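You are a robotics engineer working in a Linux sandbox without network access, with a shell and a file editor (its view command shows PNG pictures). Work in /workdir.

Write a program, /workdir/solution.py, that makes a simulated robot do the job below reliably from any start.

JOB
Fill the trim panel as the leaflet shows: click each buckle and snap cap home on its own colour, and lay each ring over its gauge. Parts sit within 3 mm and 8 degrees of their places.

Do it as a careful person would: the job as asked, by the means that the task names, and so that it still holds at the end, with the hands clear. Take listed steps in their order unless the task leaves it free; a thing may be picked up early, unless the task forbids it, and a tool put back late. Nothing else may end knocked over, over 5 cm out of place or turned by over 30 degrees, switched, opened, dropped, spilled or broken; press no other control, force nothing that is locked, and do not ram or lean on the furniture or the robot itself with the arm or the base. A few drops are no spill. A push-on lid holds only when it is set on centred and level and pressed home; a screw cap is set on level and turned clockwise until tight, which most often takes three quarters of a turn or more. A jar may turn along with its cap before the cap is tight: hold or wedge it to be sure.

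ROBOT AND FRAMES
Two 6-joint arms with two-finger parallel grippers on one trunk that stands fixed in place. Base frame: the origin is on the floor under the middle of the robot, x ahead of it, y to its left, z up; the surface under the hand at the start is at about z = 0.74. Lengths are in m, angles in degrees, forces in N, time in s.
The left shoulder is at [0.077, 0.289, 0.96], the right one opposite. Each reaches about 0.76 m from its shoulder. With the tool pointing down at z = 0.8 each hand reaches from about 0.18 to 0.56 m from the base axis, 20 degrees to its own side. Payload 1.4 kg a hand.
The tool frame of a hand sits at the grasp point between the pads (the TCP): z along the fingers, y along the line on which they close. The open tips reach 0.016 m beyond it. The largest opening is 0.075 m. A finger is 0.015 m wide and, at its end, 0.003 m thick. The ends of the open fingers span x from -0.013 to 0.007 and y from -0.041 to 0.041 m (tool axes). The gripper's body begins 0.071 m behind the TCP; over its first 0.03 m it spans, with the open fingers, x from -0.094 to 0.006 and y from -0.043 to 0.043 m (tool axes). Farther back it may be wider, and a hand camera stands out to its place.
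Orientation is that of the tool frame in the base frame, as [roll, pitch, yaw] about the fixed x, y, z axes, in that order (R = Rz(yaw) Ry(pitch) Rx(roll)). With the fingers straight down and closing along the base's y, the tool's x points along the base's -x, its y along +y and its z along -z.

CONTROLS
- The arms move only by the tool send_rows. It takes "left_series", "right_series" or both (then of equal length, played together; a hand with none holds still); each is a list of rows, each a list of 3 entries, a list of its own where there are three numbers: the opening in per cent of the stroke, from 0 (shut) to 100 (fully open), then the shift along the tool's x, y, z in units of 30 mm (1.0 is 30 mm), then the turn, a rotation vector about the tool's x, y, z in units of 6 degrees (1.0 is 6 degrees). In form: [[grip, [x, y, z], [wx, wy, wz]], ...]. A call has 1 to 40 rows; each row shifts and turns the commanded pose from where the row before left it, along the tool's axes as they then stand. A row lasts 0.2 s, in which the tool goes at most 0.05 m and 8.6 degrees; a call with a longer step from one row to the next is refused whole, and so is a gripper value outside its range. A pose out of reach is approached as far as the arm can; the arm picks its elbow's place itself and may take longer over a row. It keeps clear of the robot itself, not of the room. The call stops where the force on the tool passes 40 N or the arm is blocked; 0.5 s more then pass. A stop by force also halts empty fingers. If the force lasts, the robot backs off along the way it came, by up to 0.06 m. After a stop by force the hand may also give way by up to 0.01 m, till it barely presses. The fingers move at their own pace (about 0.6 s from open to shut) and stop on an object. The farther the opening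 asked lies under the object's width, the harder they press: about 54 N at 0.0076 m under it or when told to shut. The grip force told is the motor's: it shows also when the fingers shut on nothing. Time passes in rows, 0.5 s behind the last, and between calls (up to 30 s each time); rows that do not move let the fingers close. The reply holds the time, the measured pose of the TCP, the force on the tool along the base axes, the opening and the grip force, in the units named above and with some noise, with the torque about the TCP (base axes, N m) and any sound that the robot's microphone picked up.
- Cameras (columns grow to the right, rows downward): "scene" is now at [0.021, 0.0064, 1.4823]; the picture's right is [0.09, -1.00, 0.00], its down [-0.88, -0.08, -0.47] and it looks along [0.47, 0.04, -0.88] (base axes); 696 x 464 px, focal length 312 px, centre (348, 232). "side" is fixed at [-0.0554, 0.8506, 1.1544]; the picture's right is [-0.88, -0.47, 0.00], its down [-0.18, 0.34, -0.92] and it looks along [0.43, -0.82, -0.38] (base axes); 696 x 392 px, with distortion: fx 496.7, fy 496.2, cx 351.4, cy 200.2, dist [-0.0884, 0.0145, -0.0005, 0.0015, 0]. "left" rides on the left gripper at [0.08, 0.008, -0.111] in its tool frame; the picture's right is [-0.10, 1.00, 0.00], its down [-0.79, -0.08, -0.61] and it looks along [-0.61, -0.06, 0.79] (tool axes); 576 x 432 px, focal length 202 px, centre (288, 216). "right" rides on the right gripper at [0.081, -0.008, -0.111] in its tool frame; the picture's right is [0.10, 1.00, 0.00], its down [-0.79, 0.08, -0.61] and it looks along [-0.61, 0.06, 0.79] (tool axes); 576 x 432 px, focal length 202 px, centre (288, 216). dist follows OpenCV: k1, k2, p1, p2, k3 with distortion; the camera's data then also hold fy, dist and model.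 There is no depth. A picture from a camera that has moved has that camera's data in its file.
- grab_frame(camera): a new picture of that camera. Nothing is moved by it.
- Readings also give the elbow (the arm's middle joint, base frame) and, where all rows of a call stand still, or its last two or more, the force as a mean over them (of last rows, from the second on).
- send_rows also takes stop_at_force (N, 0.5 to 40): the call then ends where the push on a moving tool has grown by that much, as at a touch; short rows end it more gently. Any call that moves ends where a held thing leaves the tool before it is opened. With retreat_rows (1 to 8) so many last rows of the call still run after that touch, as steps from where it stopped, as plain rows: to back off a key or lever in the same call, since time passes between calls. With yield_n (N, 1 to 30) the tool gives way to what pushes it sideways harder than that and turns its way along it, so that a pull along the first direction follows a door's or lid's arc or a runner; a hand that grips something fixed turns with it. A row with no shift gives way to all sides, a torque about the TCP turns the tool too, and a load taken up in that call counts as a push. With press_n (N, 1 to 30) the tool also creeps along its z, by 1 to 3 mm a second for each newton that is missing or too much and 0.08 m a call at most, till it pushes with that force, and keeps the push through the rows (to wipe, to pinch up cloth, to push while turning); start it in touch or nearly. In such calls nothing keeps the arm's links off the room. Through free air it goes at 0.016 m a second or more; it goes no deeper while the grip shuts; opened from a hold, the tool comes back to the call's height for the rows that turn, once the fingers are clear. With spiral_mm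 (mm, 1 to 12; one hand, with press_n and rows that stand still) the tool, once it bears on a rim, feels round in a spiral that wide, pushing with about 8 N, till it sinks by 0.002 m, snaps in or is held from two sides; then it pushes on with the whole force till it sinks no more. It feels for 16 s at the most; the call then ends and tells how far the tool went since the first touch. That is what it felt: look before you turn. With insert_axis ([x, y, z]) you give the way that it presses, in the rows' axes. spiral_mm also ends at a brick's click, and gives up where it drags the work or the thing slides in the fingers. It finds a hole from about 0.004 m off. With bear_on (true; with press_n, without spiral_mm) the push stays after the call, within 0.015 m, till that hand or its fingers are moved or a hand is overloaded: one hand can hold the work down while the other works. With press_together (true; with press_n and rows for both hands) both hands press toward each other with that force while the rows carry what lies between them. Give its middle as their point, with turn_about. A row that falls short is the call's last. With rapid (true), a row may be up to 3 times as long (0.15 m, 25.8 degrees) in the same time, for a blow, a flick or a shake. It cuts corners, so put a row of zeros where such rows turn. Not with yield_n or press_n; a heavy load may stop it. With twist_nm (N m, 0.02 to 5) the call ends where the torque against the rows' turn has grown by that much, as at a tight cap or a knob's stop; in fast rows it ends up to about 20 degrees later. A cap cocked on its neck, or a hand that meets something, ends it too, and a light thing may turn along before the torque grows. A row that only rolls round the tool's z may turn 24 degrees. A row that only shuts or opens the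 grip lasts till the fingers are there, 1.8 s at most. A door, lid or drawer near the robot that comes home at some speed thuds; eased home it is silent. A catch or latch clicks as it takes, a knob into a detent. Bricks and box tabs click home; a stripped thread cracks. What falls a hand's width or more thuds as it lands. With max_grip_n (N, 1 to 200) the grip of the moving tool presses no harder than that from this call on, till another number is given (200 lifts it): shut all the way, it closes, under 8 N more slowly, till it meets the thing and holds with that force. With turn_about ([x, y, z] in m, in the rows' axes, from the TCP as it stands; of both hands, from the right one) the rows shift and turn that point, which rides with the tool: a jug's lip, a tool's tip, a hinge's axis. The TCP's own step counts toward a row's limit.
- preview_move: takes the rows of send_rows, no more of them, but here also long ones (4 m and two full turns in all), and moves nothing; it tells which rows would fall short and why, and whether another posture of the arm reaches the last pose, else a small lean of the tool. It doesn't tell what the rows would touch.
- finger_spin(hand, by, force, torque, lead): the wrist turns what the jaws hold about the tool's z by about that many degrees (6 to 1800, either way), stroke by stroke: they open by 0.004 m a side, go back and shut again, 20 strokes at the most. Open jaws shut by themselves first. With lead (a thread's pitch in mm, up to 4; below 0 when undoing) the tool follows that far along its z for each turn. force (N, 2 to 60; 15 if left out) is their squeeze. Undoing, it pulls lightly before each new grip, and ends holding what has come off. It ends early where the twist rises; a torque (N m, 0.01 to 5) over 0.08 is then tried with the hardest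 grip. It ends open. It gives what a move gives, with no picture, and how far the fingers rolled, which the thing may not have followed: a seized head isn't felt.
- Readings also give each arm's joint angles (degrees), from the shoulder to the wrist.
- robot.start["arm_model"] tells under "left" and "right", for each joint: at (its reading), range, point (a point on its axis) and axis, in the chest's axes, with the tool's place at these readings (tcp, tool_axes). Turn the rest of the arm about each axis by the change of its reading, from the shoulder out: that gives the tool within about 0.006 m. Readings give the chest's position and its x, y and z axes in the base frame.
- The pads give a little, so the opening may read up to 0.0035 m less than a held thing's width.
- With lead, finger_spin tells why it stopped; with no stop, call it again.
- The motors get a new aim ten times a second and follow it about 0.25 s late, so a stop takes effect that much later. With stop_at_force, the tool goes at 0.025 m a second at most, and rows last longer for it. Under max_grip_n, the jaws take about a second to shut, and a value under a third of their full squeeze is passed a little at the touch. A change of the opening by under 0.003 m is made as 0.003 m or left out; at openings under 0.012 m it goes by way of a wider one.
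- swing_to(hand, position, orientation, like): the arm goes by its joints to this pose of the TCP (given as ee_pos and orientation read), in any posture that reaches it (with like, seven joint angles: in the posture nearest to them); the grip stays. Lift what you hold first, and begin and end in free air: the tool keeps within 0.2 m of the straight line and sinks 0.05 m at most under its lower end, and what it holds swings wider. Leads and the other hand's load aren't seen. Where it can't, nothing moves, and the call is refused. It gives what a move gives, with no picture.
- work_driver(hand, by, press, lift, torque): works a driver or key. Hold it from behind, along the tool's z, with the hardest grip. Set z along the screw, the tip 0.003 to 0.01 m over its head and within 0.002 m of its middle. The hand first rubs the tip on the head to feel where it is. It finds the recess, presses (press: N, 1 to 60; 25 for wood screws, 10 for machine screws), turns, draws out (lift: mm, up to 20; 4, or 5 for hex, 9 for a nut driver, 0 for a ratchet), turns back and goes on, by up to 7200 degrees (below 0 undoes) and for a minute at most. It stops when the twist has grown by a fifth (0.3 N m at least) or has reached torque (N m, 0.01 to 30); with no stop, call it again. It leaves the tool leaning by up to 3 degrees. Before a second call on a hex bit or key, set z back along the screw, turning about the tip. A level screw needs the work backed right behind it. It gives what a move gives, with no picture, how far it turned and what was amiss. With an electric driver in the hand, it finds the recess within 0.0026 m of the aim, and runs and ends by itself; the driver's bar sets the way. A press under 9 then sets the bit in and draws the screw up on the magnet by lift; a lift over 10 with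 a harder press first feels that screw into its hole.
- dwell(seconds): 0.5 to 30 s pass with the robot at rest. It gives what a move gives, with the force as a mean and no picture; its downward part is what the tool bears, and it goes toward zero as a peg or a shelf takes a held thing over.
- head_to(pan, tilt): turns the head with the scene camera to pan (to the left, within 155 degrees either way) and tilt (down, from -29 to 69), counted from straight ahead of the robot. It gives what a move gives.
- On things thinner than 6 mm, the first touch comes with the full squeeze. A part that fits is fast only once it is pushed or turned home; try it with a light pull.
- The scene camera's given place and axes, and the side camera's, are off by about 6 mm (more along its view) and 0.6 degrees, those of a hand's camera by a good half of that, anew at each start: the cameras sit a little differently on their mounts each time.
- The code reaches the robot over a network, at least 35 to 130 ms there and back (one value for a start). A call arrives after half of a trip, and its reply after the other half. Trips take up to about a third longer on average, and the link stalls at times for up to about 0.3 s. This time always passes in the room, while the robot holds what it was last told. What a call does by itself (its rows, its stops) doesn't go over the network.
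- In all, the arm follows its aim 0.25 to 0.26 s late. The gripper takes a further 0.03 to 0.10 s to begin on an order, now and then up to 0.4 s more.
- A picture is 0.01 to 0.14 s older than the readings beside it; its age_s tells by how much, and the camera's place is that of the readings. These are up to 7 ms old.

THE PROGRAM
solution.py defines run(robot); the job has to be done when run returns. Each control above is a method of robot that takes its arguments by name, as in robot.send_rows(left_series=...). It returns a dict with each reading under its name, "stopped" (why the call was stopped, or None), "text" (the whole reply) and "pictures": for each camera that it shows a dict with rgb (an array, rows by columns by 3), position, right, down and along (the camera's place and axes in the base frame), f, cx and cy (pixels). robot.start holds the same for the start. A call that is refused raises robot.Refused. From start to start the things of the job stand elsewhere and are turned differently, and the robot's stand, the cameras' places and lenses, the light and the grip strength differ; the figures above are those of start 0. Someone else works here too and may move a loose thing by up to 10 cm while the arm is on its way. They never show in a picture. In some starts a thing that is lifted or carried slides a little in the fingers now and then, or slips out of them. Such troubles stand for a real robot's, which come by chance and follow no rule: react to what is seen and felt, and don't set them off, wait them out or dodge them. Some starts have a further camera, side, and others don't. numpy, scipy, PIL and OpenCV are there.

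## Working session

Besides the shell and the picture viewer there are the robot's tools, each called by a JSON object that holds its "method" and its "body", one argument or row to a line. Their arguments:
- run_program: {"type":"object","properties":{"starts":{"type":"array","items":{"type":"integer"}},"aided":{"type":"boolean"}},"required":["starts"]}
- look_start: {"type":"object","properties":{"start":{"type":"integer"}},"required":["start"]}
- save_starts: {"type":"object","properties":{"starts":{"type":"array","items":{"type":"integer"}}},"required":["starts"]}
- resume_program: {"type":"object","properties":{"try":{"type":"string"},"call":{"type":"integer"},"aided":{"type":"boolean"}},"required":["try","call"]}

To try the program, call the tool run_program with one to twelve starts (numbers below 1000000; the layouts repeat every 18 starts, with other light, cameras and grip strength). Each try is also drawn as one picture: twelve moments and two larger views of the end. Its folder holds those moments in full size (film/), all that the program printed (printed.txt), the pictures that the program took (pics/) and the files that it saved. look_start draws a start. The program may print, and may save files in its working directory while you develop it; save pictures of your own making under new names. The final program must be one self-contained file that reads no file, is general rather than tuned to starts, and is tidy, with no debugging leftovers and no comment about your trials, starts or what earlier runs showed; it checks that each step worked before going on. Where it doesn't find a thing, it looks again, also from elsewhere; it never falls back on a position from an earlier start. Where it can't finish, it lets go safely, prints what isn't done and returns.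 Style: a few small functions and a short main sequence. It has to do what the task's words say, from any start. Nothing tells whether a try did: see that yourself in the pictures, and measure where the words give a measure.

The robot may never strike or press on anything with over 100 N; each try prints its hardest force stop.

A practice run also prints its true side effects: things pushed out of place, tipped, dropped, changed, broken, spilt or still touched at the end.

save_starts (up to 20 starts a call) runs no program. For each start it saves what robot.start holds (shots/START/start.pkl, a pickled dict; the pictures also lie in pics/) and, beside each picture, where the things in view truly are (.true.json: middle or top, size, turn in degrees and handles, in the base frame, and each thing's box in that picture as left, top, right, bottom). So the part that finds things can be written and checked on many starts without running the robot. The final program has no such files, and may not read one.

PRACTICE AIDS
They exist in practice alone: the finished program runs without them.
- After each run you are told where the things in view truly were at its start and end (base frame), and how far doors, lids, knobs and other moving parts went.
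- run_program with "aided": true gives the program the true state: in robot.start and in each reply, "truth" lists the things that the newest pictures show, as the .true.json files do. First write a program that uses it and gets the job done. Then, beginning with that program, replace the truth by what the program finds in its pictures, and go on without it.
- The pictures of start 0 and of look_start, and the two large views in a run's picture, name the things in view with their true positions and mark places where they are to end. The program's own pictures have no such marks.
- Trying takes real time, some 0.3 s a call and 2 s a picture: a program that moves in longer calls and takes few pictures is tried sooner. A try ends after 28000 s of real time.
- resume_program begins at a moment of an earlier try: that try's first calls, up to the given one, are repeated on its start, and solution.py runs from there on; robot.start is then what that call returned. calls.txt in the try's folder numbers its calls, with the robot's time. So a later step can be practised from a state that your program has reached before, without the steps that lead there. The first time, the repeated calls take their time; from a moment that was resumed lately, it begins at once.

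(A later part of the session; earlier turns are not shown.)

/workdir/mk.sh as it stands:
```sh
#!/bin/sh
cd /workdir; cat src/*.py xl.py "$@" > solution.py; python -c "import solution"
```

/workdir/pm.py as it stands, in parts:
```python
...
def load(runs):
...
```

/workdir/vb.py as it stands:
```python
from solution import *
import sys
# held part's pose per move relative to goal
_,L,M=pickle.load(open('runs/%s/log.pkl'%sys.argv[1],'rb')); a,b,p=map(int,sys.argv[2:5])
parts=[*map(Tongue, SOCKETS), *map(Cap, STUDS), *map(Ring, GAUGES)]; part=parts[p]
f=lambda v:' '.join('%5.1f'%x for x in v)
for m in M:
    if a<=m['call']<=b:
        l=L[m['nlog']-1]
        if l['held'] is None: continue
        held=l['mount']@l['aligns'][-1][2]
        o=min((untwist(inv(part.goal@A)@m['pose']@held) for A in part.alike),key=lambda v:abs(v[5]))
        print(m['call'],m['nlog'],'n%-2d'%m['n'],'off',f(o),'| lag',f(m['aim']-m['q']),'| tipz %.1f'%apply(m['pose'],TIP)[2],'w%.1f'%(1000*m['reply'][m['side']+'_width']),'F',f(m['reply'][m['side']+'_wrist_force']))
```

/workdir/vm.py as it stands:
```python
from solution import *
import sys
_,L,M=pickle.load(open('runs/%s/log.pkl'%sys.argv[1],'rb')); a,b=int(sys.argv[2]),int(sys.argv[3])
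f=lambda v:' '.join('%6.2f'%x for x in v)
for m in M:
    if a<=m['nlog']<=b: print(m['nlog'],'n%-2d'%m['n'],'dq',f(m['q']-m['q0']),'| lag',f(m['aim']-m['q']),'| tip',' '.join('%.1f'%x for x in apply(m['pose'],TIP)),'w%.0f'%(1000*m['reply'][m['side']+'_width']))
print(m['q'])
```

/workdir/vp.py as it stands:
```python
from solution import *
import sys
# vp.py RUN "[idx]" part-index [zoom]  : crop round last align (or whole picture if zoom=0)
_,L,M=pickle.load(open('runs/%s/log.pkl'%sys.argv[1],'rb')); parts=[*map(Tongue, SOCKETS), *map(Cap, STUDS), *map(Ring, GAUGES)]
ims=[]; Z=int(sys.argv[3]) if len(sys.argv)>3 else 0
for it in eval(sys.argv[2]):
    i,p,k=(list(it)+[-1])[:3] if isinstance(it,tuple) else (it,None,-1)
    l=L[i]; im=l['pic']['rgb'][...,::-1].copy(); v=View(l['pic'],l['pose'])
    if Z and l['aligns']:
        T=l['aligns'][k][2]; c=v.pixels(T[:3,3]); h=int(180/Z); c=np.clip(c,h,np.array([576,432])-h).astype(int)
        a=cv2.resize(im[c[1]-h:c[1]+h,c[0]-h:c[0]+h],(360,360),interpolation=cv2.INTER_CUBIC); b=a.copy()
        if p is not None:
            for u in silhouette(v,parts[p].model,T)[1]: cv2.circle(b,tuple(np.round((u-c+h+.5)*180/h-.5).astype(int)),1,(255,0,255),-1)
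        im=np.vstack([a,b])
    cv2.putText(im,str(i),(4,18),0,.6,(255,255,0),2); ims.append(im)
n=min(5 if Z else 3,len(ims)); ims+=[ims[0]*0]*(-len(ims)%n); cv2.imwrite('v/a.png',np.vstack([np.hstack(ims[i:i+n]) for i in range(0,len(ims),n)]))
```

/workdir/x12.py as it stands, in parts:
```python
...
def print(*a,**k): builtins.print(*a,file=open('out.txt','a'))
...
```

```bash
cd /workdir && cut -c1-170 runs/030_start0/out.txt | head -40; echo; cut -c1-150 runs/030_start8/out.txt | head -24;  grep -h "STOP\|HEARD" runs/030_start15/out.txt runs/030_start8/out.txt | cut -c1-150
```

```text
== blue buckle call 26
    locate True [-33.3 400.6  -7.7 -22.9] 8:81/95,48,93 76/58/31 77/58
    plan left cost 0 tilt 4 final
    pick True w 35.2/35.6 [-0.5  0.   0.4  0.   0.8  0. ] 9:94/92 10:92/93
    STOPPED 351 stopped in row 4 (left hand): the force on the tool passed its limit at 40 N (the readings are from after the 
    STOPPED 354 stopped in row 4 (left hand): the force on the tool passed its limit at 44 N (the readings are from after the 
    STOPPED 357 stopped in row 3 (left hand): the force on the tool passed its limit at 53 N (the readings are from after the 
    STOPPED 360 stopped in row 9 (left hand): the force on the tool passed its limit at 40 N (the readings are from after the 
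    put [-72.4 199.2   5.4   3.5]
== blue buckle call 367
    locate True [-90.7 165.3  -0.1  -2.7] 56:92/76,52,51,76 38/35/34 40/38/30
    plan left cost 0 tilt 6 final
    pick True w 35.0/35.6 [ 0.4  0.   1.3  0.  -0.1  0. ] 57:93/80 58:94/79 59:90/79
    STOPPED 470 stopped in row 8 (left hand): the force on the tool passed its limit at 40 N (the readings are from after the 
    STOPPED 471 stopped in row 7 (left hand): the force on the tool passed its limit at 40 N (the readings are from after the 
    STOPPED 472 stopped in row 7 (left hand): the force on the tool passed its limit at 40 N (the readings are from after the 
    STOPPED 473 stopped in row 7 (left hand): the force on the tool passed its limit at 40 N (the readings are from after the 
    STOPPED 474 stopped in row 7 (left hand): the force on the tool passed its limit at 40 N (the readings are from after the 
    put [-92.5 165.1   5.3   0. ]
== blue buckle call 481
    locate True [-92.9 164.4  -0.2   0.4] 68:93/55,80,53,23,80 54/39/35 41/40/38
    plan left cost 0 tilt 6 final
    pick True w 35.0/35.6 [ 1.2  0.   0.3  0.  -0.3  0. ] 69:94/84 70:96/83 71:94/84
    SHORT 610 n: row 8 (row 8: the arm would meet the robot's body; short by 0.003 m and 1.0 degrees)
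    STOPPED 611 stopped in row 8 (left hand): the force on the tool passed its limit at 40 N (the readings are from after the 
    STOPPED 612 stopped in row 7 (left hand): the force on the tool passed its limit at 40 N (the readings are from after the 
    STOPPED 613 stopped in row 7 (left hand): the force on the tool passed its limit at 40 N (the readings are from after the 
    STOPPED 614 stopped in row 7 (left hand): the force on the tool passed its limit at 40 N (the readings are from after the 
    STOPPED 615 stopped in row 7 (left hand): the force on the tool passed its limit at 40 N (the readings are from after the 
    put [-89.  165.5   3.8  -0. ]
== blue buckle call 622
    locate False [-96. 166.   0. 180.] 85:94/50,52,51 39/34/34 39/36/26

== white buckle call 26
    locate True [153.3 262.7  -8.  -19. ] 8:90/93,93,29,38,92 64/46/36 60/44/21
    plan left cost 142 tilt 50 DRAG
    dragged from [152.3 262.2  -8.1 -19.6] 9:0/93 10:0/93
== white buckle call 46
    locate True [ 73.3 276.3  -7.7 -10.1] 11:90/95,95,30,34,95 66/47/37 62/43/26
    plan left cost 4 tilt 36 final
    pick True w 34.7/35.6 [ 0.2  0.   1.6  0.  -0.2  0. ] 12:88/84 13:87/86
    STOPPED 257 stopped in row 15 (left hand): the force on the tool passed its limit at 40 N (the readings are from after the
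```

```bash
cd /workdir && grep -l "left the tool" runs/*/printed.txt runs/*/out.txt; grep -B5 -A8 "left the tool" runs/027_start8/printed.txt | cut -c1-200; python vb.py 027_start8 618 630 5; grep -h "lined" runs/02[57]*/printed.txt | sed -E 's/.*slip \[([^]]*)\].*/\1/' | awk '{m=0; if($1*$1>12||$2*$2>4||$3*$3>4||$4*$4>6||$5*$5>25||$6*$6>9) print}' | head -30
```

```text
runs/027_start13/printed.txt
runs/027_start8/printed.txt
    locate True [-163.  -258.3   -7.7    0.7] 97:86/100,57,57,100 72/61/30 82/63/17
    plan right cost 0 tilt 8 final
    pick True w 35.0/35.6 [ 2.3  0.   2.4  0.  -0.7  0. ] 98:93/96 99:93/95
    lined True w 35.0 slip [ 0.7 -0.1 -0.9 -0.4 -0.9 -0.3] aim [ 0.  -0.1  0.  -0.6 -0.4 -0. ] 100:93/92 101:95/93 T[485, -214, 764] y-90.0 t91
    off [-20.3   0.7   1.   -0.6   4.9   0.4] tip 3.2
    STOPPED 628 stopped in row 3 (right hand): the held thing left the tool; the commanded pose is now the measured one
    lined False w 0.0 slip [-8.8  0.1 -0.6  0.1 -5.6  0.8] aim [-9.7 -0.1 -0.4  0.4 -5.4  0.8] 102:95/89 103:84/64 T[479, -215, 755] y-90.0 t112
    put [-117.7 -164.3   10.8    0.7]
== yellow buckle call 637
    locate True [-117.2 -164.3   -0.3    4.4] 104:88/50,82,47,60,82 58/48/45 57/46/42
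    plan right cost 0 tilt 8 final
    pick True w 35.0/35.6 [-0.   0.  -0.1  0.   0.1  0. ] 105:90/75 106:89/71 107:88/67
    lined True w 35.0 slip [-1.2  0.3  0.8  0.1 -1.4 -0.1] aim [ 0.2 -0.7  0.  -1.  -1.6  0.2] 108:95/67 109:94/69 T[486, -215, 763] y-90.0 t113
    off [-28.2  -1.4   0.7  -0.8   6.6   0.7] tip 3.8
-1.4  0.9  0.5  1.2 -6.5  1.5
 -4.9   0.6  -0.6  -0.4 -10.5  10.3
-8.8  0.1 -0.6  0.1 -5.6  0.8
 1.1  0.3  1.6  0.1 -7.  -1.5
-0.7 -0.1  0.8 -0.  -6.4 -0. 
-0.2  0.1 -1.1  0.   5.6 -0. 
-2.9  0.2  0.5 -0.7 -7.   0. 
-0.6 -0.9 -3.3 -1.4  8.6 -0.5
-1.3 -0.1  0.1  0.4 -5.1  0. 
-3.   0.  -0.9  0.4 -6.5 -0. 
-3.5  0.3 -0.8 -0.3 -5.3 -0. 
-3.4  0.  -0.7  0.2 -7.4  0. 
```

```bash
cd /workdir && python vp.py 027_start13 "[$(grep -A3 'green buckle call 169' runs/027_start13/printed.txt | grep -oE ' [0-9]+:[0-9]+/' | tr -d ' ' | cut -d: -f1 | sed 's/.*/(&,3)/' | paste -sd,)]" 3; grep -A4 'green buckle call 169' runs/027_start13/printed.txt; grep -A3 'green buckle call' runs/027_start8/printed.txt | cut -c1-140 | head -24; cp v/a.png v/b.png
```

```text
== green buckle call 169
    locate True [ 33.4 412.3  -8.    5.5] 28:88/83,55,83 59/48/34 51/44
    plan left cost 6 tilt 36 final
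    pick False w 50.8/35.6  29:22/53
== green buckle call 180
== green buckle call 241
    locate False [ 60. 328.  -8.  10.] 41:94/69,50 56/47/35 58/47
== green buckle call 249
    locate False [ 50. 316.  -8. -90.] 42:88/44,44 48/46/35 48/47
== green buckle call 257
    locate False [  30.  324.   -8. -170.] 43:93/47,47 42/41/33 47/43
== green buckle call 265
    locate False [ 44. 340.  -8. 110.] 44:93/40,40 43/34/33 50/28
== green buckle call 273
    locate False [ 44. 340.  -8. 110.]  50/28 36/35/34
== green buckle call 275
    locate False [ 60. 328.  -8.  10.] 45:93/64,45 53/45/33 56/45
== black buckle call 283
    locate True [-146.5  403.    -8.2   20. ] 46:95/91,54,90 69/62/36 77/60
--
== green buckle call 768
    locate False [ 36. 326.  -8. 170.] 120:93/39,41 44/42/34 50/48
== green buckle call 776
    locate False [ 50. 314.  -8. -90.] 121:91/36,40 45/44/34 47/45
== green buckle call 784
    locate False [ 44. 340.  -8. 110.] 122:94/40,34 42/35/34 49/29
== green buckle call 792
    locate False [ 44. 340.  -8. 110.]  49/29 35/34/34
== green buckle call 794
```

View /workdir/v/b.png

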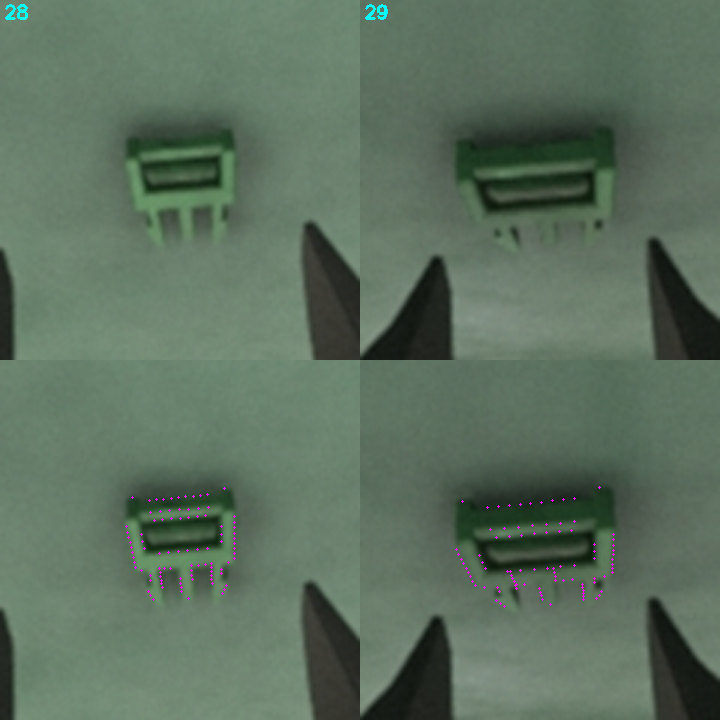

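```bash
cd /workdir && grep -B6 -A6 "left the tool" runs/027_start13/printed.txt | cut -c1-170; echo; python vm.py 027_start8 262 264 | tail -12; grep -n "thud" -B3 runs/027_start8/printed.txt | cut -c1-150; python vm.py 027_start8 266 268 | tail -9;  echo drag; python vm.py 027_start1 129 130 | head -12;
```

```text
    off [ 2.  -0.8  1.3  0.1 -5.2 -0.1] tip 1.6
    home True [ 2.4 -1.3  0.2  0.4 -1.1 -2.3] 245:84/78 T[671, 110, 751] y-15.0 t0
== D ring call 1549
    locate True [-172.5 -155.4   -7.9  -51.3] 246:31/96,86,42,32,94 74/74/23 78/64/24
    plan left cost 22 tilt 46 final
    pick True w 42.4/46.7 [-2.8  0.6 -4.7  0.4  2.1 -0. ] 247:27/61 248:16/63
    STOPPED 1579 stopped in row 4 (left hand): the held thing left the tool; the commanded pose is now the measured one
    lined False w 0.0 slip [ 0.  0. -0.  0. -0.  0.] aim [-177.3 -155.9  -89.3    3.9    6.8  -35.4]  T[672, -50, 751] y-94.0 t0
    laid False
    off [-143.3 -190.2   38.2   -1.6   -3.7  -35.4] tip 41.1
    put [ -65.9 -110.4   38.5  -35.4]
== D ring call 1585
    locate True [-166.3 -136.1   -8.   100.3] 249:31/96,88,32,47,96 71/71/20 79/62/25

295-== D ring call 1821
296-    locate True [-184.9 -149.    -8.   -30.1] 264:41/100,93,72,69,100 56/55/34 67/56/19
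297-    plan left cost 20 tilt 44 final
298:    HEARD thud, thud
drag
```

```bash
cd /workdir && ./mk.sh; rm -f out.txt; python vm.py 027_start8 263 264 | tail -14; echo; python vm.py 027_start8 267 268 | head -14;  echo drag; python vm.py 027_start1 130 130 | head -12; python vp.py 027_start8 "[262,263,267]"
```

```text
264 n1  dq  -0.01   0.09   0.01   0.01   0.00  -0.00 | lag   0.01   2.13  -0.31  -0.01  -0.00   0.00 | tip -174.4 -163.1 -5.5 w62
264 n1  dq  -0.02   0.10   0.01   0.00  -0.02   0.01 | lag   0.02   2.18  -0.31  -0.00   0.02  -0.01 | tip -174.7 -162.8 -6.6 w62
264 n1  dq  -0.04   0.03  -0.03  -0.00  -0.09  -0.00 | lag   0.04   2.30  -0.27   0.00   0.09   0.00 | tip -175.0 -163.0 -6.7 w62
264 n1  dq  -0.03   0.02  -0.00  -0.01   0.01  -0.00 | lag   0.03   2.42  -0.30   0.01  -0.01   0.00 | tip -175.3 -163.2 -6.9 w62
264 n1  dq  -0.03   0.07  -0.04  -0.05  -0.01   0.00 | lag   0.03   2.50  -0.26   0.05   0.01  -0.00 | tip -175.5 -163.6 -7.2 w62
264 n1  dq   0.24   0.52  -0.36  -1.27  -0.38   0.10 | lag  -0.20   1.98   0.10   1.32   0.40  -0.10 | tip -171.0 -166.2 -7.0 w0
264 n1  dq   0.01  -0.14  -0.01   0.00  -0.10   0.00 | lag  -0.01   0.09  -0.29  -0.00   0.10  -0.00 | tip -170.6 -166.0 -6.9 w0
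264 n1  dq  -0.05  -0.01   0.00   0.00  -0.09  -0.00 | lag   0.05   0.10  -0.29  -0.01   0.19   0.00 | tip -170.9 -166.1 -6.8 w35
264 n4  dq   0.10  -3.67   0.05  -0.07   0.07  -0.09 | lag  -0.10  -2.49  -0.35   0.07  -0.07   0.09 | tip -163.3 -176.3 32.1 w35
264 n3  dq   0.07  -2.63   0.01   0.01   0.01  -0.00 | lag  -0.07  -2.18  -0.31  -0.01  -0.01   0.00 | tip -158.5 -182.2 60.9 w35
264 n23 dq 118.10 -58.60  52.01  59.12   9.00  11.20 | lag   0.40  -0.85   0.36   0.84   0.85   0.90 | tip -438.2 542.7 152.8 w35
264 n24 dq  76.61  18.50  -1.77 -29.28  -0.91  -3.20 | lag   0.59   0.89   0.61  -0.71   0.83   0.63 | tip -225.1 -164.7 69.9 w75
264 n2  dq   0.10   2.18   0.72  -0.08   0.30   0.90 | lag   0.48   0.96   0.74  -0.64   1.08   0.73 | tip -233.8 -166.0 55.8 w75
[-61.7   0.1 104.3  75.2   0.1   0.3]

267 n2  dq  -0.09  -0.01   0.01  -0.89  -0.10   0.00 | lag   0.09  -0.04  -0.31   0.17   0.10  -0.00 | tip -183.1 -158.8 8.3 w62
268 n2  dq  -0.02   0.01  -0.03  -0.02   0.81  -0.00 | lag   0.02  -0.06  -0.27   0.02  -0.17   0.00 | tip -184.7 -160.2 8.2 w62
268 n1  dq   0.03   1.49  -0.05   0.04  -0.01   0.00 | lag  -0.03   1.54  -0.25  -0.04   0.01  -0.00 | tip -187.3 -155.6 -6.9 w62
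268 n1  dq   0.00   0.02   0.01   0.00  -0.00   0.00 | lag  -0.00   1.95  -0.31  -0.00   0.00  -0.00 | tip -187.3 -155.5 -7.0 w62
268 n1  dq  -0.01   0.01  -0.01  -0.01   0.00  -0.00 | lag   0.01   2.08  -0.29   0.01  -0.00   0.00 | tip -187.4 -155.6 -7.1 w62
268 n1  dq  -0.01   0.01  -0.01  -0.01   0.00  -0.00 | lag   0.01   2.22  -0.29   0.01  -0.00   0.00 | tip -187.5 -155.6 -7.2 w62
268 n1  dq   0.02   0.01   0.00   0.00  -0.01   0.00 | lag  -0.02   2.36  -0.30  -0.00   0.01  -0.00 | tip -187.3 -155.4 -7.3 w62
268 n1  dq  -0.00   0.01  -0.02   0.00  -0.00   0.00 | lag   0.00   2.50  -0.28  -0.00   0.00  -0.00 | tip -187.3 -155.5 -7.4 w62
268 n1  dq   0.14   0.31  -0.06  -0.57  -1.09   0.30 | lag  -0.14   2.19  -0.22   0.57   1.09  -0.30 | tip -183.9 -154.6 -8.4 w0
268 n1  dq   0.10  -0.10  -0.00  -0.00  -0.20  -0.00 | lag  -0.10   0.05  -0.30   0.00   0.20   0.00 | tip -182.5 -153.6 -8.2 w0
268 n1  dq  -0.01  -0.05   0.07  -0.33   0.61  -0.10 | lag  -0.08   0.10  -0.36   0.34  -0.41   0.10 | tip -183.1 -155.5 -7.3 w35
268 n4  dq   0.06  -4.22   0.00   0.01   0.08   0.00 | lag  -0.06  -2.03  -0.30  -0.01  -0.08  -0.00 | tip -174.9 -167.4 36.4 w35
268 n2  dq   0.02  -2.79   0.01  -0.10  -0.01  -0.10 | lag  -0.02  -1.64  -0.31   0.10   0.01   0.10 | tip -170.3 -174.1 66.7 w35
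268 n23 dq 118.48 -54.60  45.31  61.58   8.50  11.80 | lag   0.39  -0.97   0.92   0.62   0.86   0.80 | tip -437.2 544.7 154.5 w35
drag
130 n1  dq   0.01   0.62  -0.06  -0.33  -0.03  -0.01 | lag  -0.01   2.24  -0.24   0.33   0.03   0.01 | tip 162.0 96.3 1.3 w0
130 n1  dq   0.05   0.03  -0.01  -0.01   0.08  -0.00 | lag  -0.05   2.50  -0.29   0.01  -0.08   0.00 | tip 161.7 96.7 1.2 w0
130 n1  dq  -0.03   0.47  -0.65  -0.17   0.03   0.00 | lag   0.03   2.18   0.35   0.17  -0.03  -0.00 | tip 163.4 97.2 1.0 w0
130 n1  dq  -0.03   0.02  -0.00  -0.10   0.00  -0.00 | lag   0.03   2.49  -0.30   0.10  -0.00   0.00 | tip 163.7 96.9 1.1 w0
130 n1  dq  -0.02   0.16  -0.00  -0.50  -0.09  -0.00 | lag   0.02   2.48  -0.30   0.50   0.09   0.00 | tip 164.2 97.3 1.0 w0
130 n1  dq   0.03   0.03  -0.04  -0.02   0.07  -0.00 | lag  -0.03   2.60  -0.26   0.02  -0.07   0.00 | tip 164.3 97.5 1.2 w0
130 n31 dq  -7.74  -8.98  20.92 -10.39  -1.58  -0.10 | lag  -1.48  -1.15   1.51   2.12   2.67   0.77 | tip 154.1 -1.9 -8.6 w0
130 n4  dq  -0.14  -4.02   0.03  -0.09   0.20  -0.10 | lag   0.14  -2.10  -0.33   0.09  -0.20   0.10 | tip 167.3 1.6 36.7 w0
130 n2  dq   0.04  -2.00  -0.02   0.09   0.21  -0.00 | lag  -0.04  -2.27  -0.28  -0.09  -0.21   0.00 | tip 172.5 3.5 59.7 w0
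130 n16 dq -84.16 -62.94  41.40  84.47  -2.31  85.50 | lag  -0.10  -1.09   1.42   0.43  -0.45   0.90 | tip -383.4 -389.1 156.0 w0
130 n27 dq  87.47  55.00 -53.44 -42.16  -0.54   2.01 | lag  -0.19   2.06  -2.34  -0.50   0.52   0.33 | tip 65.4 58.5 61.9 w75
130 n2  dq  -0.62   2.09  -1.38  -0.08   0.30  -0.10 | lag  -0.37   1.18  -0.96   0.13   0.76  -0.57 | tip 69.2 55.0 49.5 w75
```

View /workdir/v/a.png

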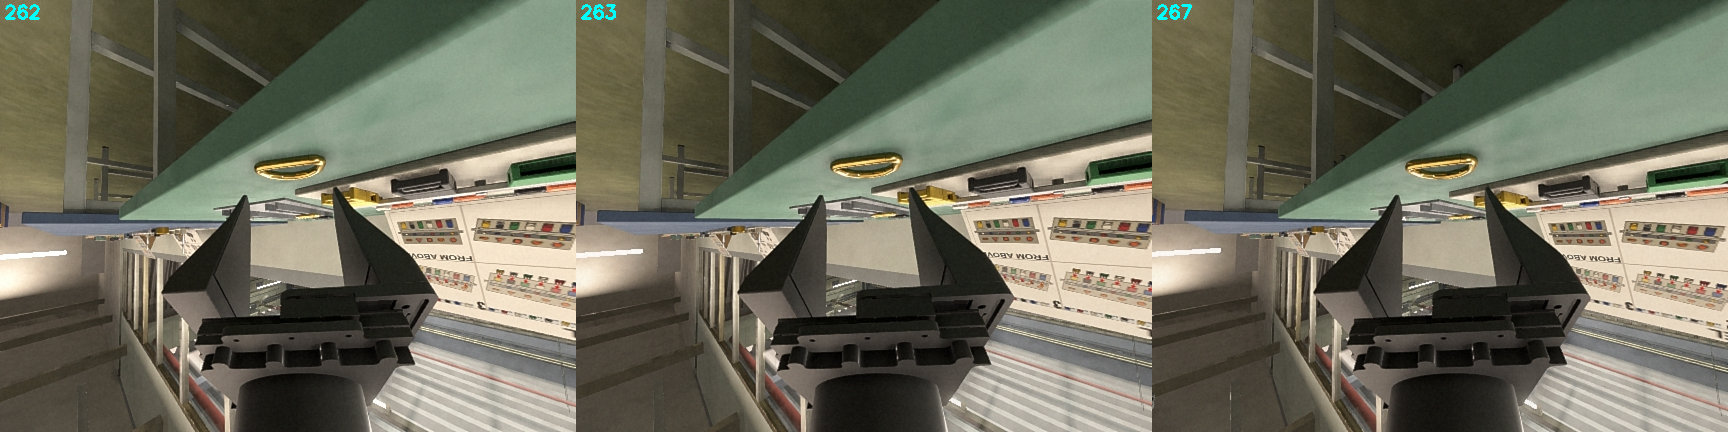

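```bash
cd /workdir && grep -h -B2 "DRAG" runs/02[4-7]*/printed.txt | grep -v "^--\|DRAG" | cut -c1-52 | paste - - ; grep -h -A3 "DRAG" runs/02[4-7]*/printed.txt | grep -A1 "^==" | grep locate | cut -c1-50; python vm.py 027_start1 142 142 | head -9; python - <<'EOF'
import json,glob,numpy as np
for s in range(18):
    t=json.load(open(glob.glob('shots/%d/pics/*scene.true.json'%s)[0])); t=t if isinstance(t,list) else t.get('things',t)
    far=[(x['name'][-3:],[round(1000*c) for c in x['centre'][:2]],int(min(np.hypot(1000*x['centre'][0]-60,1000*x['centre'][1]-y) for y in (300,-300)))) for x in t if 'centre' in x]
    print(s,[f for f in far if f[2]>655])
EOF
```

```text
== blue cap call 837	    locate True [159.3  95.2  -8.4  -0. ] 126:95/100
== blue cap call 862	    locate True [159.5  94.   -8.4  -0. ] 130:93/100
== blue cap call 891	    locate True [159.7  92.9  -8.4  -0. ] 134:96/100
== blue cap call 939	    locate True [159.9  92.2  -8.4  -0. ] 138:95/100
== red cap call 737	    locate True [163.7 -74.2  -8.1  -0. ] 117:94/100
== red cap call 762	    locate True [163.7 -75.5  -8.1  -0. ] 121:93/100
== white buckle call 171	    locate True [153.  262.8  -8.  -18.9] 31:92/94,7
    locate True [159.5  94.   -8.4  -0. ] 130:93/1
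    locate True [159.7  92.9  -8.4  -0. ] 134:96/1
    locate True [159.9  92.2  -8.4  -0. ] 138:95/1
    locate True [152.5 -16.5  -8.3  -0. ] 142:95/1
    locate True [163.7 -75.5  -8.1  -0. ] 121:93/1
    locate True [ 145.6 -147.7   -8.6   -0. ] 125:
    locate True [ 74.7 263.3  -7.9  -6.7] 34:89/94
142 n2  dq   0.00  -0.03  -0.62   1.29  -0.10  -0.00 | lag  -0.00  -0.02   0.32   0.37  -0.23   0.00 | tip 163.2 95.5 2.1 w0
142 n2  dq   0.01  -0.06   0.04   0.13   0.02   0.00 | lag  -0.02   0.04   0.28   1.14  -0.02  -0.00 | tip 162.9 95.4 2.1 w0
142 n2  dq  -0.03   0.02  -0.08   0.11   0.01   0.00 | lag   0.02   0.02   0.36   0.96  -0.01  -0.00 | tip 163.1 95.0 2.1 w0
142 n2  dq  -0.07  -0.02  -0.01   0.09  -0.11  -0.00 | lag   0.09   0.05   0.37   1.02  -0.31   0.00 | tip 163.3 94.2 2.1 w0
142 n2  dq   0.04   0.02  -0.21   0.09  -0.09   1.70 | lag   0.05   0.02   0.58   1.00  -0.57   0.12 | tip 162.9 95.0 2.0 w0
142 n2  dq   0.02  -0.01  -0.03   0.08  -0.01  -0.10 | lag   0.02   0.03   0.61   1.18  -0.40   0.10 | tip 162.7 95.3 2.0 w0
142 n2  dq  -0.06   0.00   0.01   0.00   0.09   0.10 | lag   0.09   0.03   0.60   1.19  -0.09  -0.10 | tip 163.0 94.6 1.9 w0
142 n2  dq   0.00   0.02  -0.38   0.71  -0.20   0.00 | lag   0.09   0.01   0.98   0.52  -0.34  -0.00 | tip 162.7 94.8 1.8 w0
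142 n2  dq   0.08  -0.01  -0.22   0.49   0.00  -0.00 | lag   0.00   0.02   1.19   0.56  -0.43   0.00 | tip 162.4 94.7 1.8 w0
0 []
1 [('cap', [703, -5], 707)]
2 []
3 []
4 []
5 []
6 []
7 []
8 [('gue', [747, 212], 692)]
9 [('gue', [712, 183], 662)]
10 []
11 []
12 []
13 [('ing', [725, -371], 668), ('gue', [724, 191], 672), ('cap', [758, -124], 719)]
14 [('cap', [681, 78], 659)]
15 [('gue', [719, 418], 669), ('cap', [752, 255], 693)]
16 []
17 []
```

```bash
cd /workdir; ls; wc -l src/*.py xl.py; cat mk.sh; cat src/a_kin.py src/b_models.py
```

```text
T0.pkl
T1.pkl
ba.py
ba2.py
ba3.py
cams.pkl
d1.py
d2.py
d3.py
e1.py
e2.py
e3.py
e4.py
fing.py
k1.py
kc.py
kc2.py
kc3.py
kin.py
ks.py
lib0.py
mk.sh
old
pics
pl.py
pm.py
pm2.py
pm3.py
prof.py
re1.py
re2.py
reach.py
rect.py
ringset.pkl
rs.py
runs
sc.py
sc2.py
sc3.py
shots
solution.py
src
start0
t.py
t1.py
t2.py
v
vb.py
vis0.py
vl.py
vm.py
vp.py
vq.py
x1.py
x10.py
x11.py
x12.py
x2.py
x3.py
x4.py
x5.py
x6.py
x7.py
x8.py
x9.py
xf.py
xl.py
xlib.py
z.py
zz.py
  105 src/a_kin.py
  191 src/b_models.py
  214 src/c_vision.py
  243 src/d_hand.py
  114 src/e_cell.py
  205 src/f_skills.py
   93 xl.py
 1165 total
#!/bin/sh
cd /workdir; cat src/*.py xl.py "$@" > solution.py; python -c "import solution"
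from collections import namedtuple

import cv2
import numpy as np
from numpy.linalg import inv, norm, solve

# ---------------------------------------------------------------- geometry

def shift(x=0.0, y=0.0, z=0.0):
    T = np.eye(4)
    T[:3, 3] = x, y, z
    return T


def spin(x=0.0, y=0.0, z=0.0):
    """Turn given as a rotation vector."""
    T = np.eye(4)
    T[:3, :3] = cv2.Rodrigues(np.radians([x, y, z], dtype=float))[0]
    return T


def twist(v):
    return shift(*v[:3]) @ spin(*v[3:])


def untwist(T):
    R = T[:3, :3]
    axis = np.array([R[2, 1] - R[1, 2], R[0, 2] - R[2, 0], R[1, 0] - R[0, 1]]) / 2
    angle = np.degrees(np.arctan2(norm(axis), (np.trace(R) - 1) / 2))
    return np.r_[T[:3, 3], axis * angle / max(norm(axis), 1e-12)]


def apply(T, points):
    return np.asarray(points) @ T[:3, :3].T + T[:3, 3]


def between(A, B, share):
    """The pose at this share of the straight way from A to B."""
    return A @ twist(share * untwist(inv(A) @ B))


def derivative(function, x, step=1e-3):
    """How the pose function(x) twists, in its own axes, with each entry of x."""
    back = inv(function(x))
    return np.array([untwist(back @ function(x + step * e)) / step for e in np.eye(len(x))]).T


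def heading(T):
    return np.degrees(np.arctan2(T[1, 0], T[0, 0]))


def level(T, z):
    """The pose laid flat at the height z."""
    return shift(*T[:2, 3], z) @ spin(z=heading(T))


def facing(yaw=0.0, tilt=0.0):
    """Tool axes with the fingers down, turned by yaw and leaning forward by tilt."""
    return spin(z=yaw) @ spin(y=180 - tilt)


# ---------------------------------------------------------------- arms

UPPER_ARM, FOREARM, WRIST, PALM, ASIDE = 264.0, 252.24, 74.0, 166.3, 44.0
ARM_BASE = {"left": (60, 300, 960), "right": (60, -300, 960)}


def forward(q):
    """Pose of the TCP, seen from the arm's base, at the joint angles q."""
    T = spin(z=q[0]) @ shift(x=20) @ spin(y=q[1]) @ shift(z=UPPER_ARM) @ spin(y=q[2]) @ shift(z=FOREARM)
    return T @ spin(y=q[3]) @ shift(z=WRIST) @ spin(x=q[4]) @ spin(z=q[5]) @ shift(ASIDE, 0, PALM)


def backward(T):
    """Joint angles for one or many poses of the TCP; the elbow's is negative where the pose is too far."""
    X, Y, Z = np.moveaxis(T[..., :3, :], (-2, -1), (0, 1))
    x, y, z = (row[3] - ASIDE * row[0] - PALM * row[2] for row in (X, Y, Z))
    yaw = np.arctan2(y, x)
    ahead, across = X * np.cos(yaw) + Y * np.sin(yaw), Y * np.cos(yaw) - X * np.sin(yaw)
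    pitch = np.arctan2(ahead[2], Z[2]) % (2 * np.pi)
    out, up = np.hypot(x, y) - 20 - WRIST * np.sin(pitch), z - WRIST * np.cos(pitch)
    c = (out ** 2 + up ** 2 - UPPER_ARM ** 2 - FOREARM ** 2) / (2 * UPPER_ARM * FOREARM)
    elbow = np.arccos(np.clip(c, -1, 1)) - np.arccosh(np.maximum(c, 1))
    shoulder = np.arctan2(out, up) - np.arctan2(FOREARM * np.sin(elbow), UPPER_ARM + FOREARM * np.cos(elbow))
    side, roll = -np.arcsin(np.clip(across[2], -1, 1)), np.arctan2(across[0], across[1])
    return np.degrees([yaw, shoulder, elbow, pitch - shoulder - elbow, side, roll])


def read_pose(reply, side):
    roll, pitch, yaw = reply[side + "_orientation"]
    place = 1000 * np.array(reply[side + "_ee_pos"]) - ARM_BASE[side]
    return shift(*place) @ spin(z=yaw) @ spin(y=pitch) @ spin(x=roll)


def rows_along(poses, grip):
    """Rows of send_rows that lead through the poses, none of them too long."""
    rows = []
    for A, B in zip(poses, poses[1:]):
        way = untwist(inv(A) @ B)
        count = int(max(norm(way[:3]) / 48, norm(way[3:]) / 8.3)) + 1
        for i in range(count):
            step = untwist(inv(between(A, B, i / count)) @ between(A, B, (i + 1) / count))
            rows.append([grip, (step[:3] / 30).tolist(), (step[3:] / 6).tolist()])
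    return rows

# ---------------------------------------------------------------- what things look like

PAINT = {name: np.array(rgb, np.float32) for name, rgb in dict(
    table=(100, 127, 108), panel=(180, 170, 152), tray=(130, 124, 122), strip=(100, 98, 100), orange=(200, 115, 70),
    blue=(52, 70, 130), red=(160, 48, 48), white=(200, 198, 185), green=(52, 118, 64), black=(55, 53, 52),
    yellow=(190, 160, 50), gold=(185, 155, 75), silver=(195, 192, 185), dark=(0, 0, 0)).items()}
SHADES = dict(table=(0.55, 0.75, 1), panel=(0.8, 1), tray=(0.85, 1.1), orange=(1,), white=(0.9, 1.15), black=(0.5, 1.1),
              **dict.fromkeys(("blue", "red", "green", "yellow"), (0.4, 0.7, 1, 1.3)))
SHEEN = dict(blue=55, red=65, green=45, yellow=50, black=35)
LOOKS = [(name, PAINT[name] * shade) for name, shades in SHADES.items() for shade in shades]
LOOKS += [(name, PAINT[name] + sheen) for name, sheen in SHEEN.items()]
TABLE_Z, RAIL_Z = -8.0, 6.5
SOCKETS = {c: (-81.5, 66.0 * (2.5 - i)) for i, c in enumerate("blue red white green black yellow".split())}
STUDS = {c: (18.4, 66.1 * (2.5 - i)) for i, c in enumerate("yellow green red black blue white".split())}
GAUGES = {s: (77.5, 80.1 * (2 - i)) for i, s in enumerate("round D square triangle oval".split())}


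def arc(radius, start=0, end=360, x=0.0, y=0.0):
    angles = np.radians(np.linspace(start, end, 37))
    return np.c_[x + radius * np.cos(angles), y + radius * np.sin(angles)]


def box(x0, x1, y0, y1):
    return np.array([(x0, y0), (x1, y0), (x1, y1), (x0, y1), (x0, y0)], float)


def rounded(corners, radius):
    """Closed anticlockwise line at this distance round the corners."""
    cloud = np.concatenate([arc(radius) + corner for corner in corners]).astype(np.float32)
    hull = cv2.convexHull(cloud)[:, 0].astype(float)
    return np.vstack([hull, hull[:1]])


def trace(line, spacing):
    """Evenly spaced points of a line, and its direction at each."""
    line = np.asarray(line, float)
    steps = np.diff(line, axis=0)
    run = np.r_[0, np.cumsum(norm(steps, axis=1))]
    count = max(1, round(run[-1] / spacing))
    at = (np.arange(count) + 0.5) * run[-1] / count
    i = np.searchsorted(run, at) - 1
    along = steps[i] / norm(steps[i], axis=1, keepdims=True)
    return line[i] + along * (at - run[i])[:, None], along


def edges(line, spacing, profile, inside, outside):
    """Edge points of a body to the left of a flat line. Of the profile's (outward, height) a picture shows the
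    outermost. Gives these places, the edge's direction, its outward normal and the colours on both sides."""
    points, along = (np.pad(a, ((0, 0), (0, 1))) for a in trace(line, spacing))
    outward = np.cross(along, (0, 0, 1))
    profile = np.array(profile, float)[np.arange(8) % len(profile)]
    places = points[:, None] + outward[:, None] * profile[:, :1] + profile[:, 1:] * (0, 0, 1)
    return places, along, outward, np.tile([PAINT[inside], PAINT[outside]], (len(points), 1, 1))


def joined(models):
    return tuple(np.concatenate(arrays) for arrays in zip(*models))


GAUGE_LINES = {
    "round": arc(16.8),
    "D": np.vstack([(-10.9, -15.8), arc(15.8, -90, 90, -4.5), (-10.9, 15.8), (-10.9, -15.8)]),
    "square": box(-13.5, 13.5, -13.5, 13.5),
    "triangle": np.array([(-11.9, -20.7), (24, 0), (-11.9, 20.7), (-11.9, -20.7)]),
    "oval": rounded([(0, -11.8), (0, 11.8)], 6.9)}


def panel_model():
    parts = [edges(box(-117.1, 117.1, -209.5, 209.5), 14, [(0, 0)], "panel", "table"),
             edges(box(2.4, 34.2, -200, 200), 14, [(0, 0.6), (0, 1.9)], "strip", "panel")]
    for colour, (x, y) in SOCKETS.items():
        for side in ([(x + 2, y - 17.8), (x + 30, y - 17.8)], [(x + 30, y + 17.8), (x + 2, y + 17.8)]):
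            parts.append(edges(side, 6, [(0, 0.7), (0, 12)], colour, "panel"))
    for colour, (x, y) in STUDS.items():
        parts.append(edges(arc(13.2, x=x, y=y), 7, [(0, 3)], colour, "strip"))
    for shape, place in GAUGES.items():
        parts.append(edges(GAUGE_LINES[shape] + place, 8, [(0, 0), (0, 5.2), (-1.4, 6.6)], "orange", "panel"))
    return joined(parts)


def mirrored(*lines):
    return [half for line in lines for half in (np.array(line, float), (np.array(line) * (1, -1))[::-1])]


def tongue_model(colour):
    """A buckle's tongue: the prongs point along x from the front of its body."""
    body, bar = [(0, 1), (0, 11.25)], [(0, 3.2), (0, 8.8)]
    rear, window = [(-25.6, 11), (-25.6, -11)], [[(-8.5, 10), (-8.5, -10)], *mirrored([(-9.5, -13.4), (-20.5, -13.4)])]
    sides = mirrored([(-25.6, -14), (-25.6, -17)], [(-24, -17.8), (-1, -17.8)], [(0, -17), (0, -14.5)], [(0, -8.5), (0, -4)])
    prongs = mirrored([(5, -13.3), (10, -13.3)], [(14.5, -15.5), (22, -13.2)], [(22, -9.9), (8, -9.9)], [(8, -2.2), (19, -2.2)])
    return joined([*(edges(line, 2.5, body, colour, "table") for line in sides),
                   *(edges(line, 2.5, bar, colour, "table") for line in [rear, [(21.9, -1), (21.9, 1)], *prongs]),
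                   *(edges(line, 3, bar[1:], colour, "dark") for line in (rear, [(-21.9, -10), (-21.9, 10)])),
                   *(edges(line, 3.5, body[1:], colour, "dark") for line in window)])


def cap_model(colour):
    return edges(arc(9.75), 2.2, [(0, 0.4), (0, 8.7), (-1.2, 9.9)], colour, "table")


RING_PAINTS = dict(round="silver", D="gold", square="black", triangle="silver", oval="gold")
RING_LINES = {
    "round": arc(20.95),
    "D": rounded([(-9.95, -15.3), (-9.95, 15.3), *(arc(15.3, -90, 90) * (1.12, 1) - (6.9, 0))], 5.35),
    "square": rounded(box(-10.4, 10.4, -10.4, 10.4), 7.0),
    "triangle": rounded([(-9.55, -16.5), (19.1, 0), (-9.55, 16.5)], 6.4),
    "oval": rounded([(0, -12), (0, 12)], 10.9)}


def ring_model(shape):
    """Of a shiny wire only the crown shows, as its lower part mirrors what it lies on."""
    paint, line = RING_PAINTS[shape], RING_LINES[shape]
    crown = [(1.15, 3.85), (1.35, 3.95), (1.55, 4.2), (1.63, 4.65), (1.5, 5.15), (1.2, 5.65), (0.7, 6), (0.1, 6.15)]
    profile = arc(2.7, -80, 80, y=2.9)[1::5] if paint == "black" else crown
    return joined([edges(side, 3.2, profile, paint, "tray") for side in (line, line[::-1])])


PANEL = panel_model()
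TIP = (5, 0, 16.3)
FINGER = np.array([(5.69, 21.27, -45.01), (5.55, 7.44, -11.67), (5.39, 2.82, 14.96),
                   (4.86, 0.4, 16.48), (-7.53, -0.18, 13.75), (-44.65, 1.66, -29.18)])


def finger_lines(width):
    return [(FINGER + (0, width / 2, 0)) * (1, side, 1) for side in (-1, 1)]


def finger_model(width):
    parts = []
    for side, line in zip((-1, 1), finger_lines(width)):
        for piece, outward in ((line[:3], side), (line[3:], -side)):
            points, along = trace(piece, 4)
            parts.append((points[:, None], along, np.tile((0.0, outward, 0), (len(points), 1)),
                          np.tile([PAINT["dark"], PAINT["tray"]], (len(points), 1, 1))))
    return joined(parts)


def depth_in_panel(x, y):
    """How far inside the outline of the panel and its two tabs a point lies."""
    return np.maximum(np.minimum(117 - abs(x), 210 - abs(y)), np.minimum(12 - abs(x), 233 - abs(y)))


Grasp = namedtuple("Grasp", "tool width awkward")


class Part:
    """A loose part. Its frame lies at its underside; pose is where it was last seen, goal where it belongs.
    It is alike after a turn by period, may rest at the levels and is gripped with the fingertips at the height tip.
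    grips are the turns of the fingers, each with their shift forward and how awkward that is."""
    levels, holes, wire = (TABLE_Z, 0.0), [], 0

    def __init__(self, name, paint, model, goal):
        self.name, self.paint, self.model, self.goal = name, paint, model, goal
        self.pose, self.done, self.mirages = None, False, []
        self.radius = norm(self.outline, axis=1).max() + self.wire / 2
        self.hull = np.vstack([np.insert(self.outline * 1.1, 2, z, axis=1) for z in (0, self.height)])
        self.alike = np.array([spin(z=turn) for turn in range(0, 360, self.period)])
        self.grasps = [self.grasp(*grip, tilt) for grip in self.grips for tilt in range(-8, 51, 2)]

    def grasp(self, turn, forward, awkward, tilt):
        across, T = self.outline @ spin(z=turn)[:2, 1], facing(0, tilt) @ shift(z=-10.5)
        middle = shift(forward, (across.max() + across.min()) / 2, self.tip - apply(T, TIP)[2])
        return Grasp(spin(z=turn) @ middle @ T, np.ptp(across) + self.wire, awkward + ((tilt - 6) / 26) ** 2)


class Tongue(Part):
    period, tip, height, grips, holes = 360, 1.5, 12, [(0, -13, 0), (180, 13, 1)], [box(-13.5, -10, -12.5, 12.5)]
    outline = np.vstack(mirrored([(-28, -17.8), (0, -17.8), (0, -13.5), (12.5, -15), (24, -12.5), (24, -9.5), (0, -9.5),
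                                  (0, -2.5), (21, -2.5)]))

    def __init__(self, colour):
        super().__init__(colour + " buckle", colour, tongue_model(colour), shift(*SOCKETS[colour], 0))


class Cap(Part):
    period, tip, height, grips, outline = 15, 1.5, 10, [(0, 0, 0), (0, -3, 2)], arc(9.75)

    def __init__(self, colour):
        super().__init__(colour + " cap", colour, cap_model(colour), shift(*STUDS[colour], 3))


class Ring(Part):
    levels, tip, height, wire = (RAIL_Z, TABLE_Z, 0.0), -1.5, 5, 5

    def __init__(self, shape):
        self.outline, self.period = RING_LINES[shape], dict(round=15, square=90, triangle=120, oval=180, D=360)[shape]
        self.grips = dict(round=[(0, 0, 0)], square=[(0, 0, 0), (0, -8, 2)], oval=[(0, 0, 0), (90, 0, 0)],
                          triangle=[(0, -9.5, 2), (30, 0, 0), (-30, 0, 0)],
                          D=[(0, -8, 0), (12, -6, 1), (-12, -6, 1), (24, -4, 2), (-24, -4, 2), (180, 8, 0)])[shape]
        super().__init__(shape + " ring", RING_PAINTS[shape], ring_model(shape), shift(*GAUGES[shape], 0))
```

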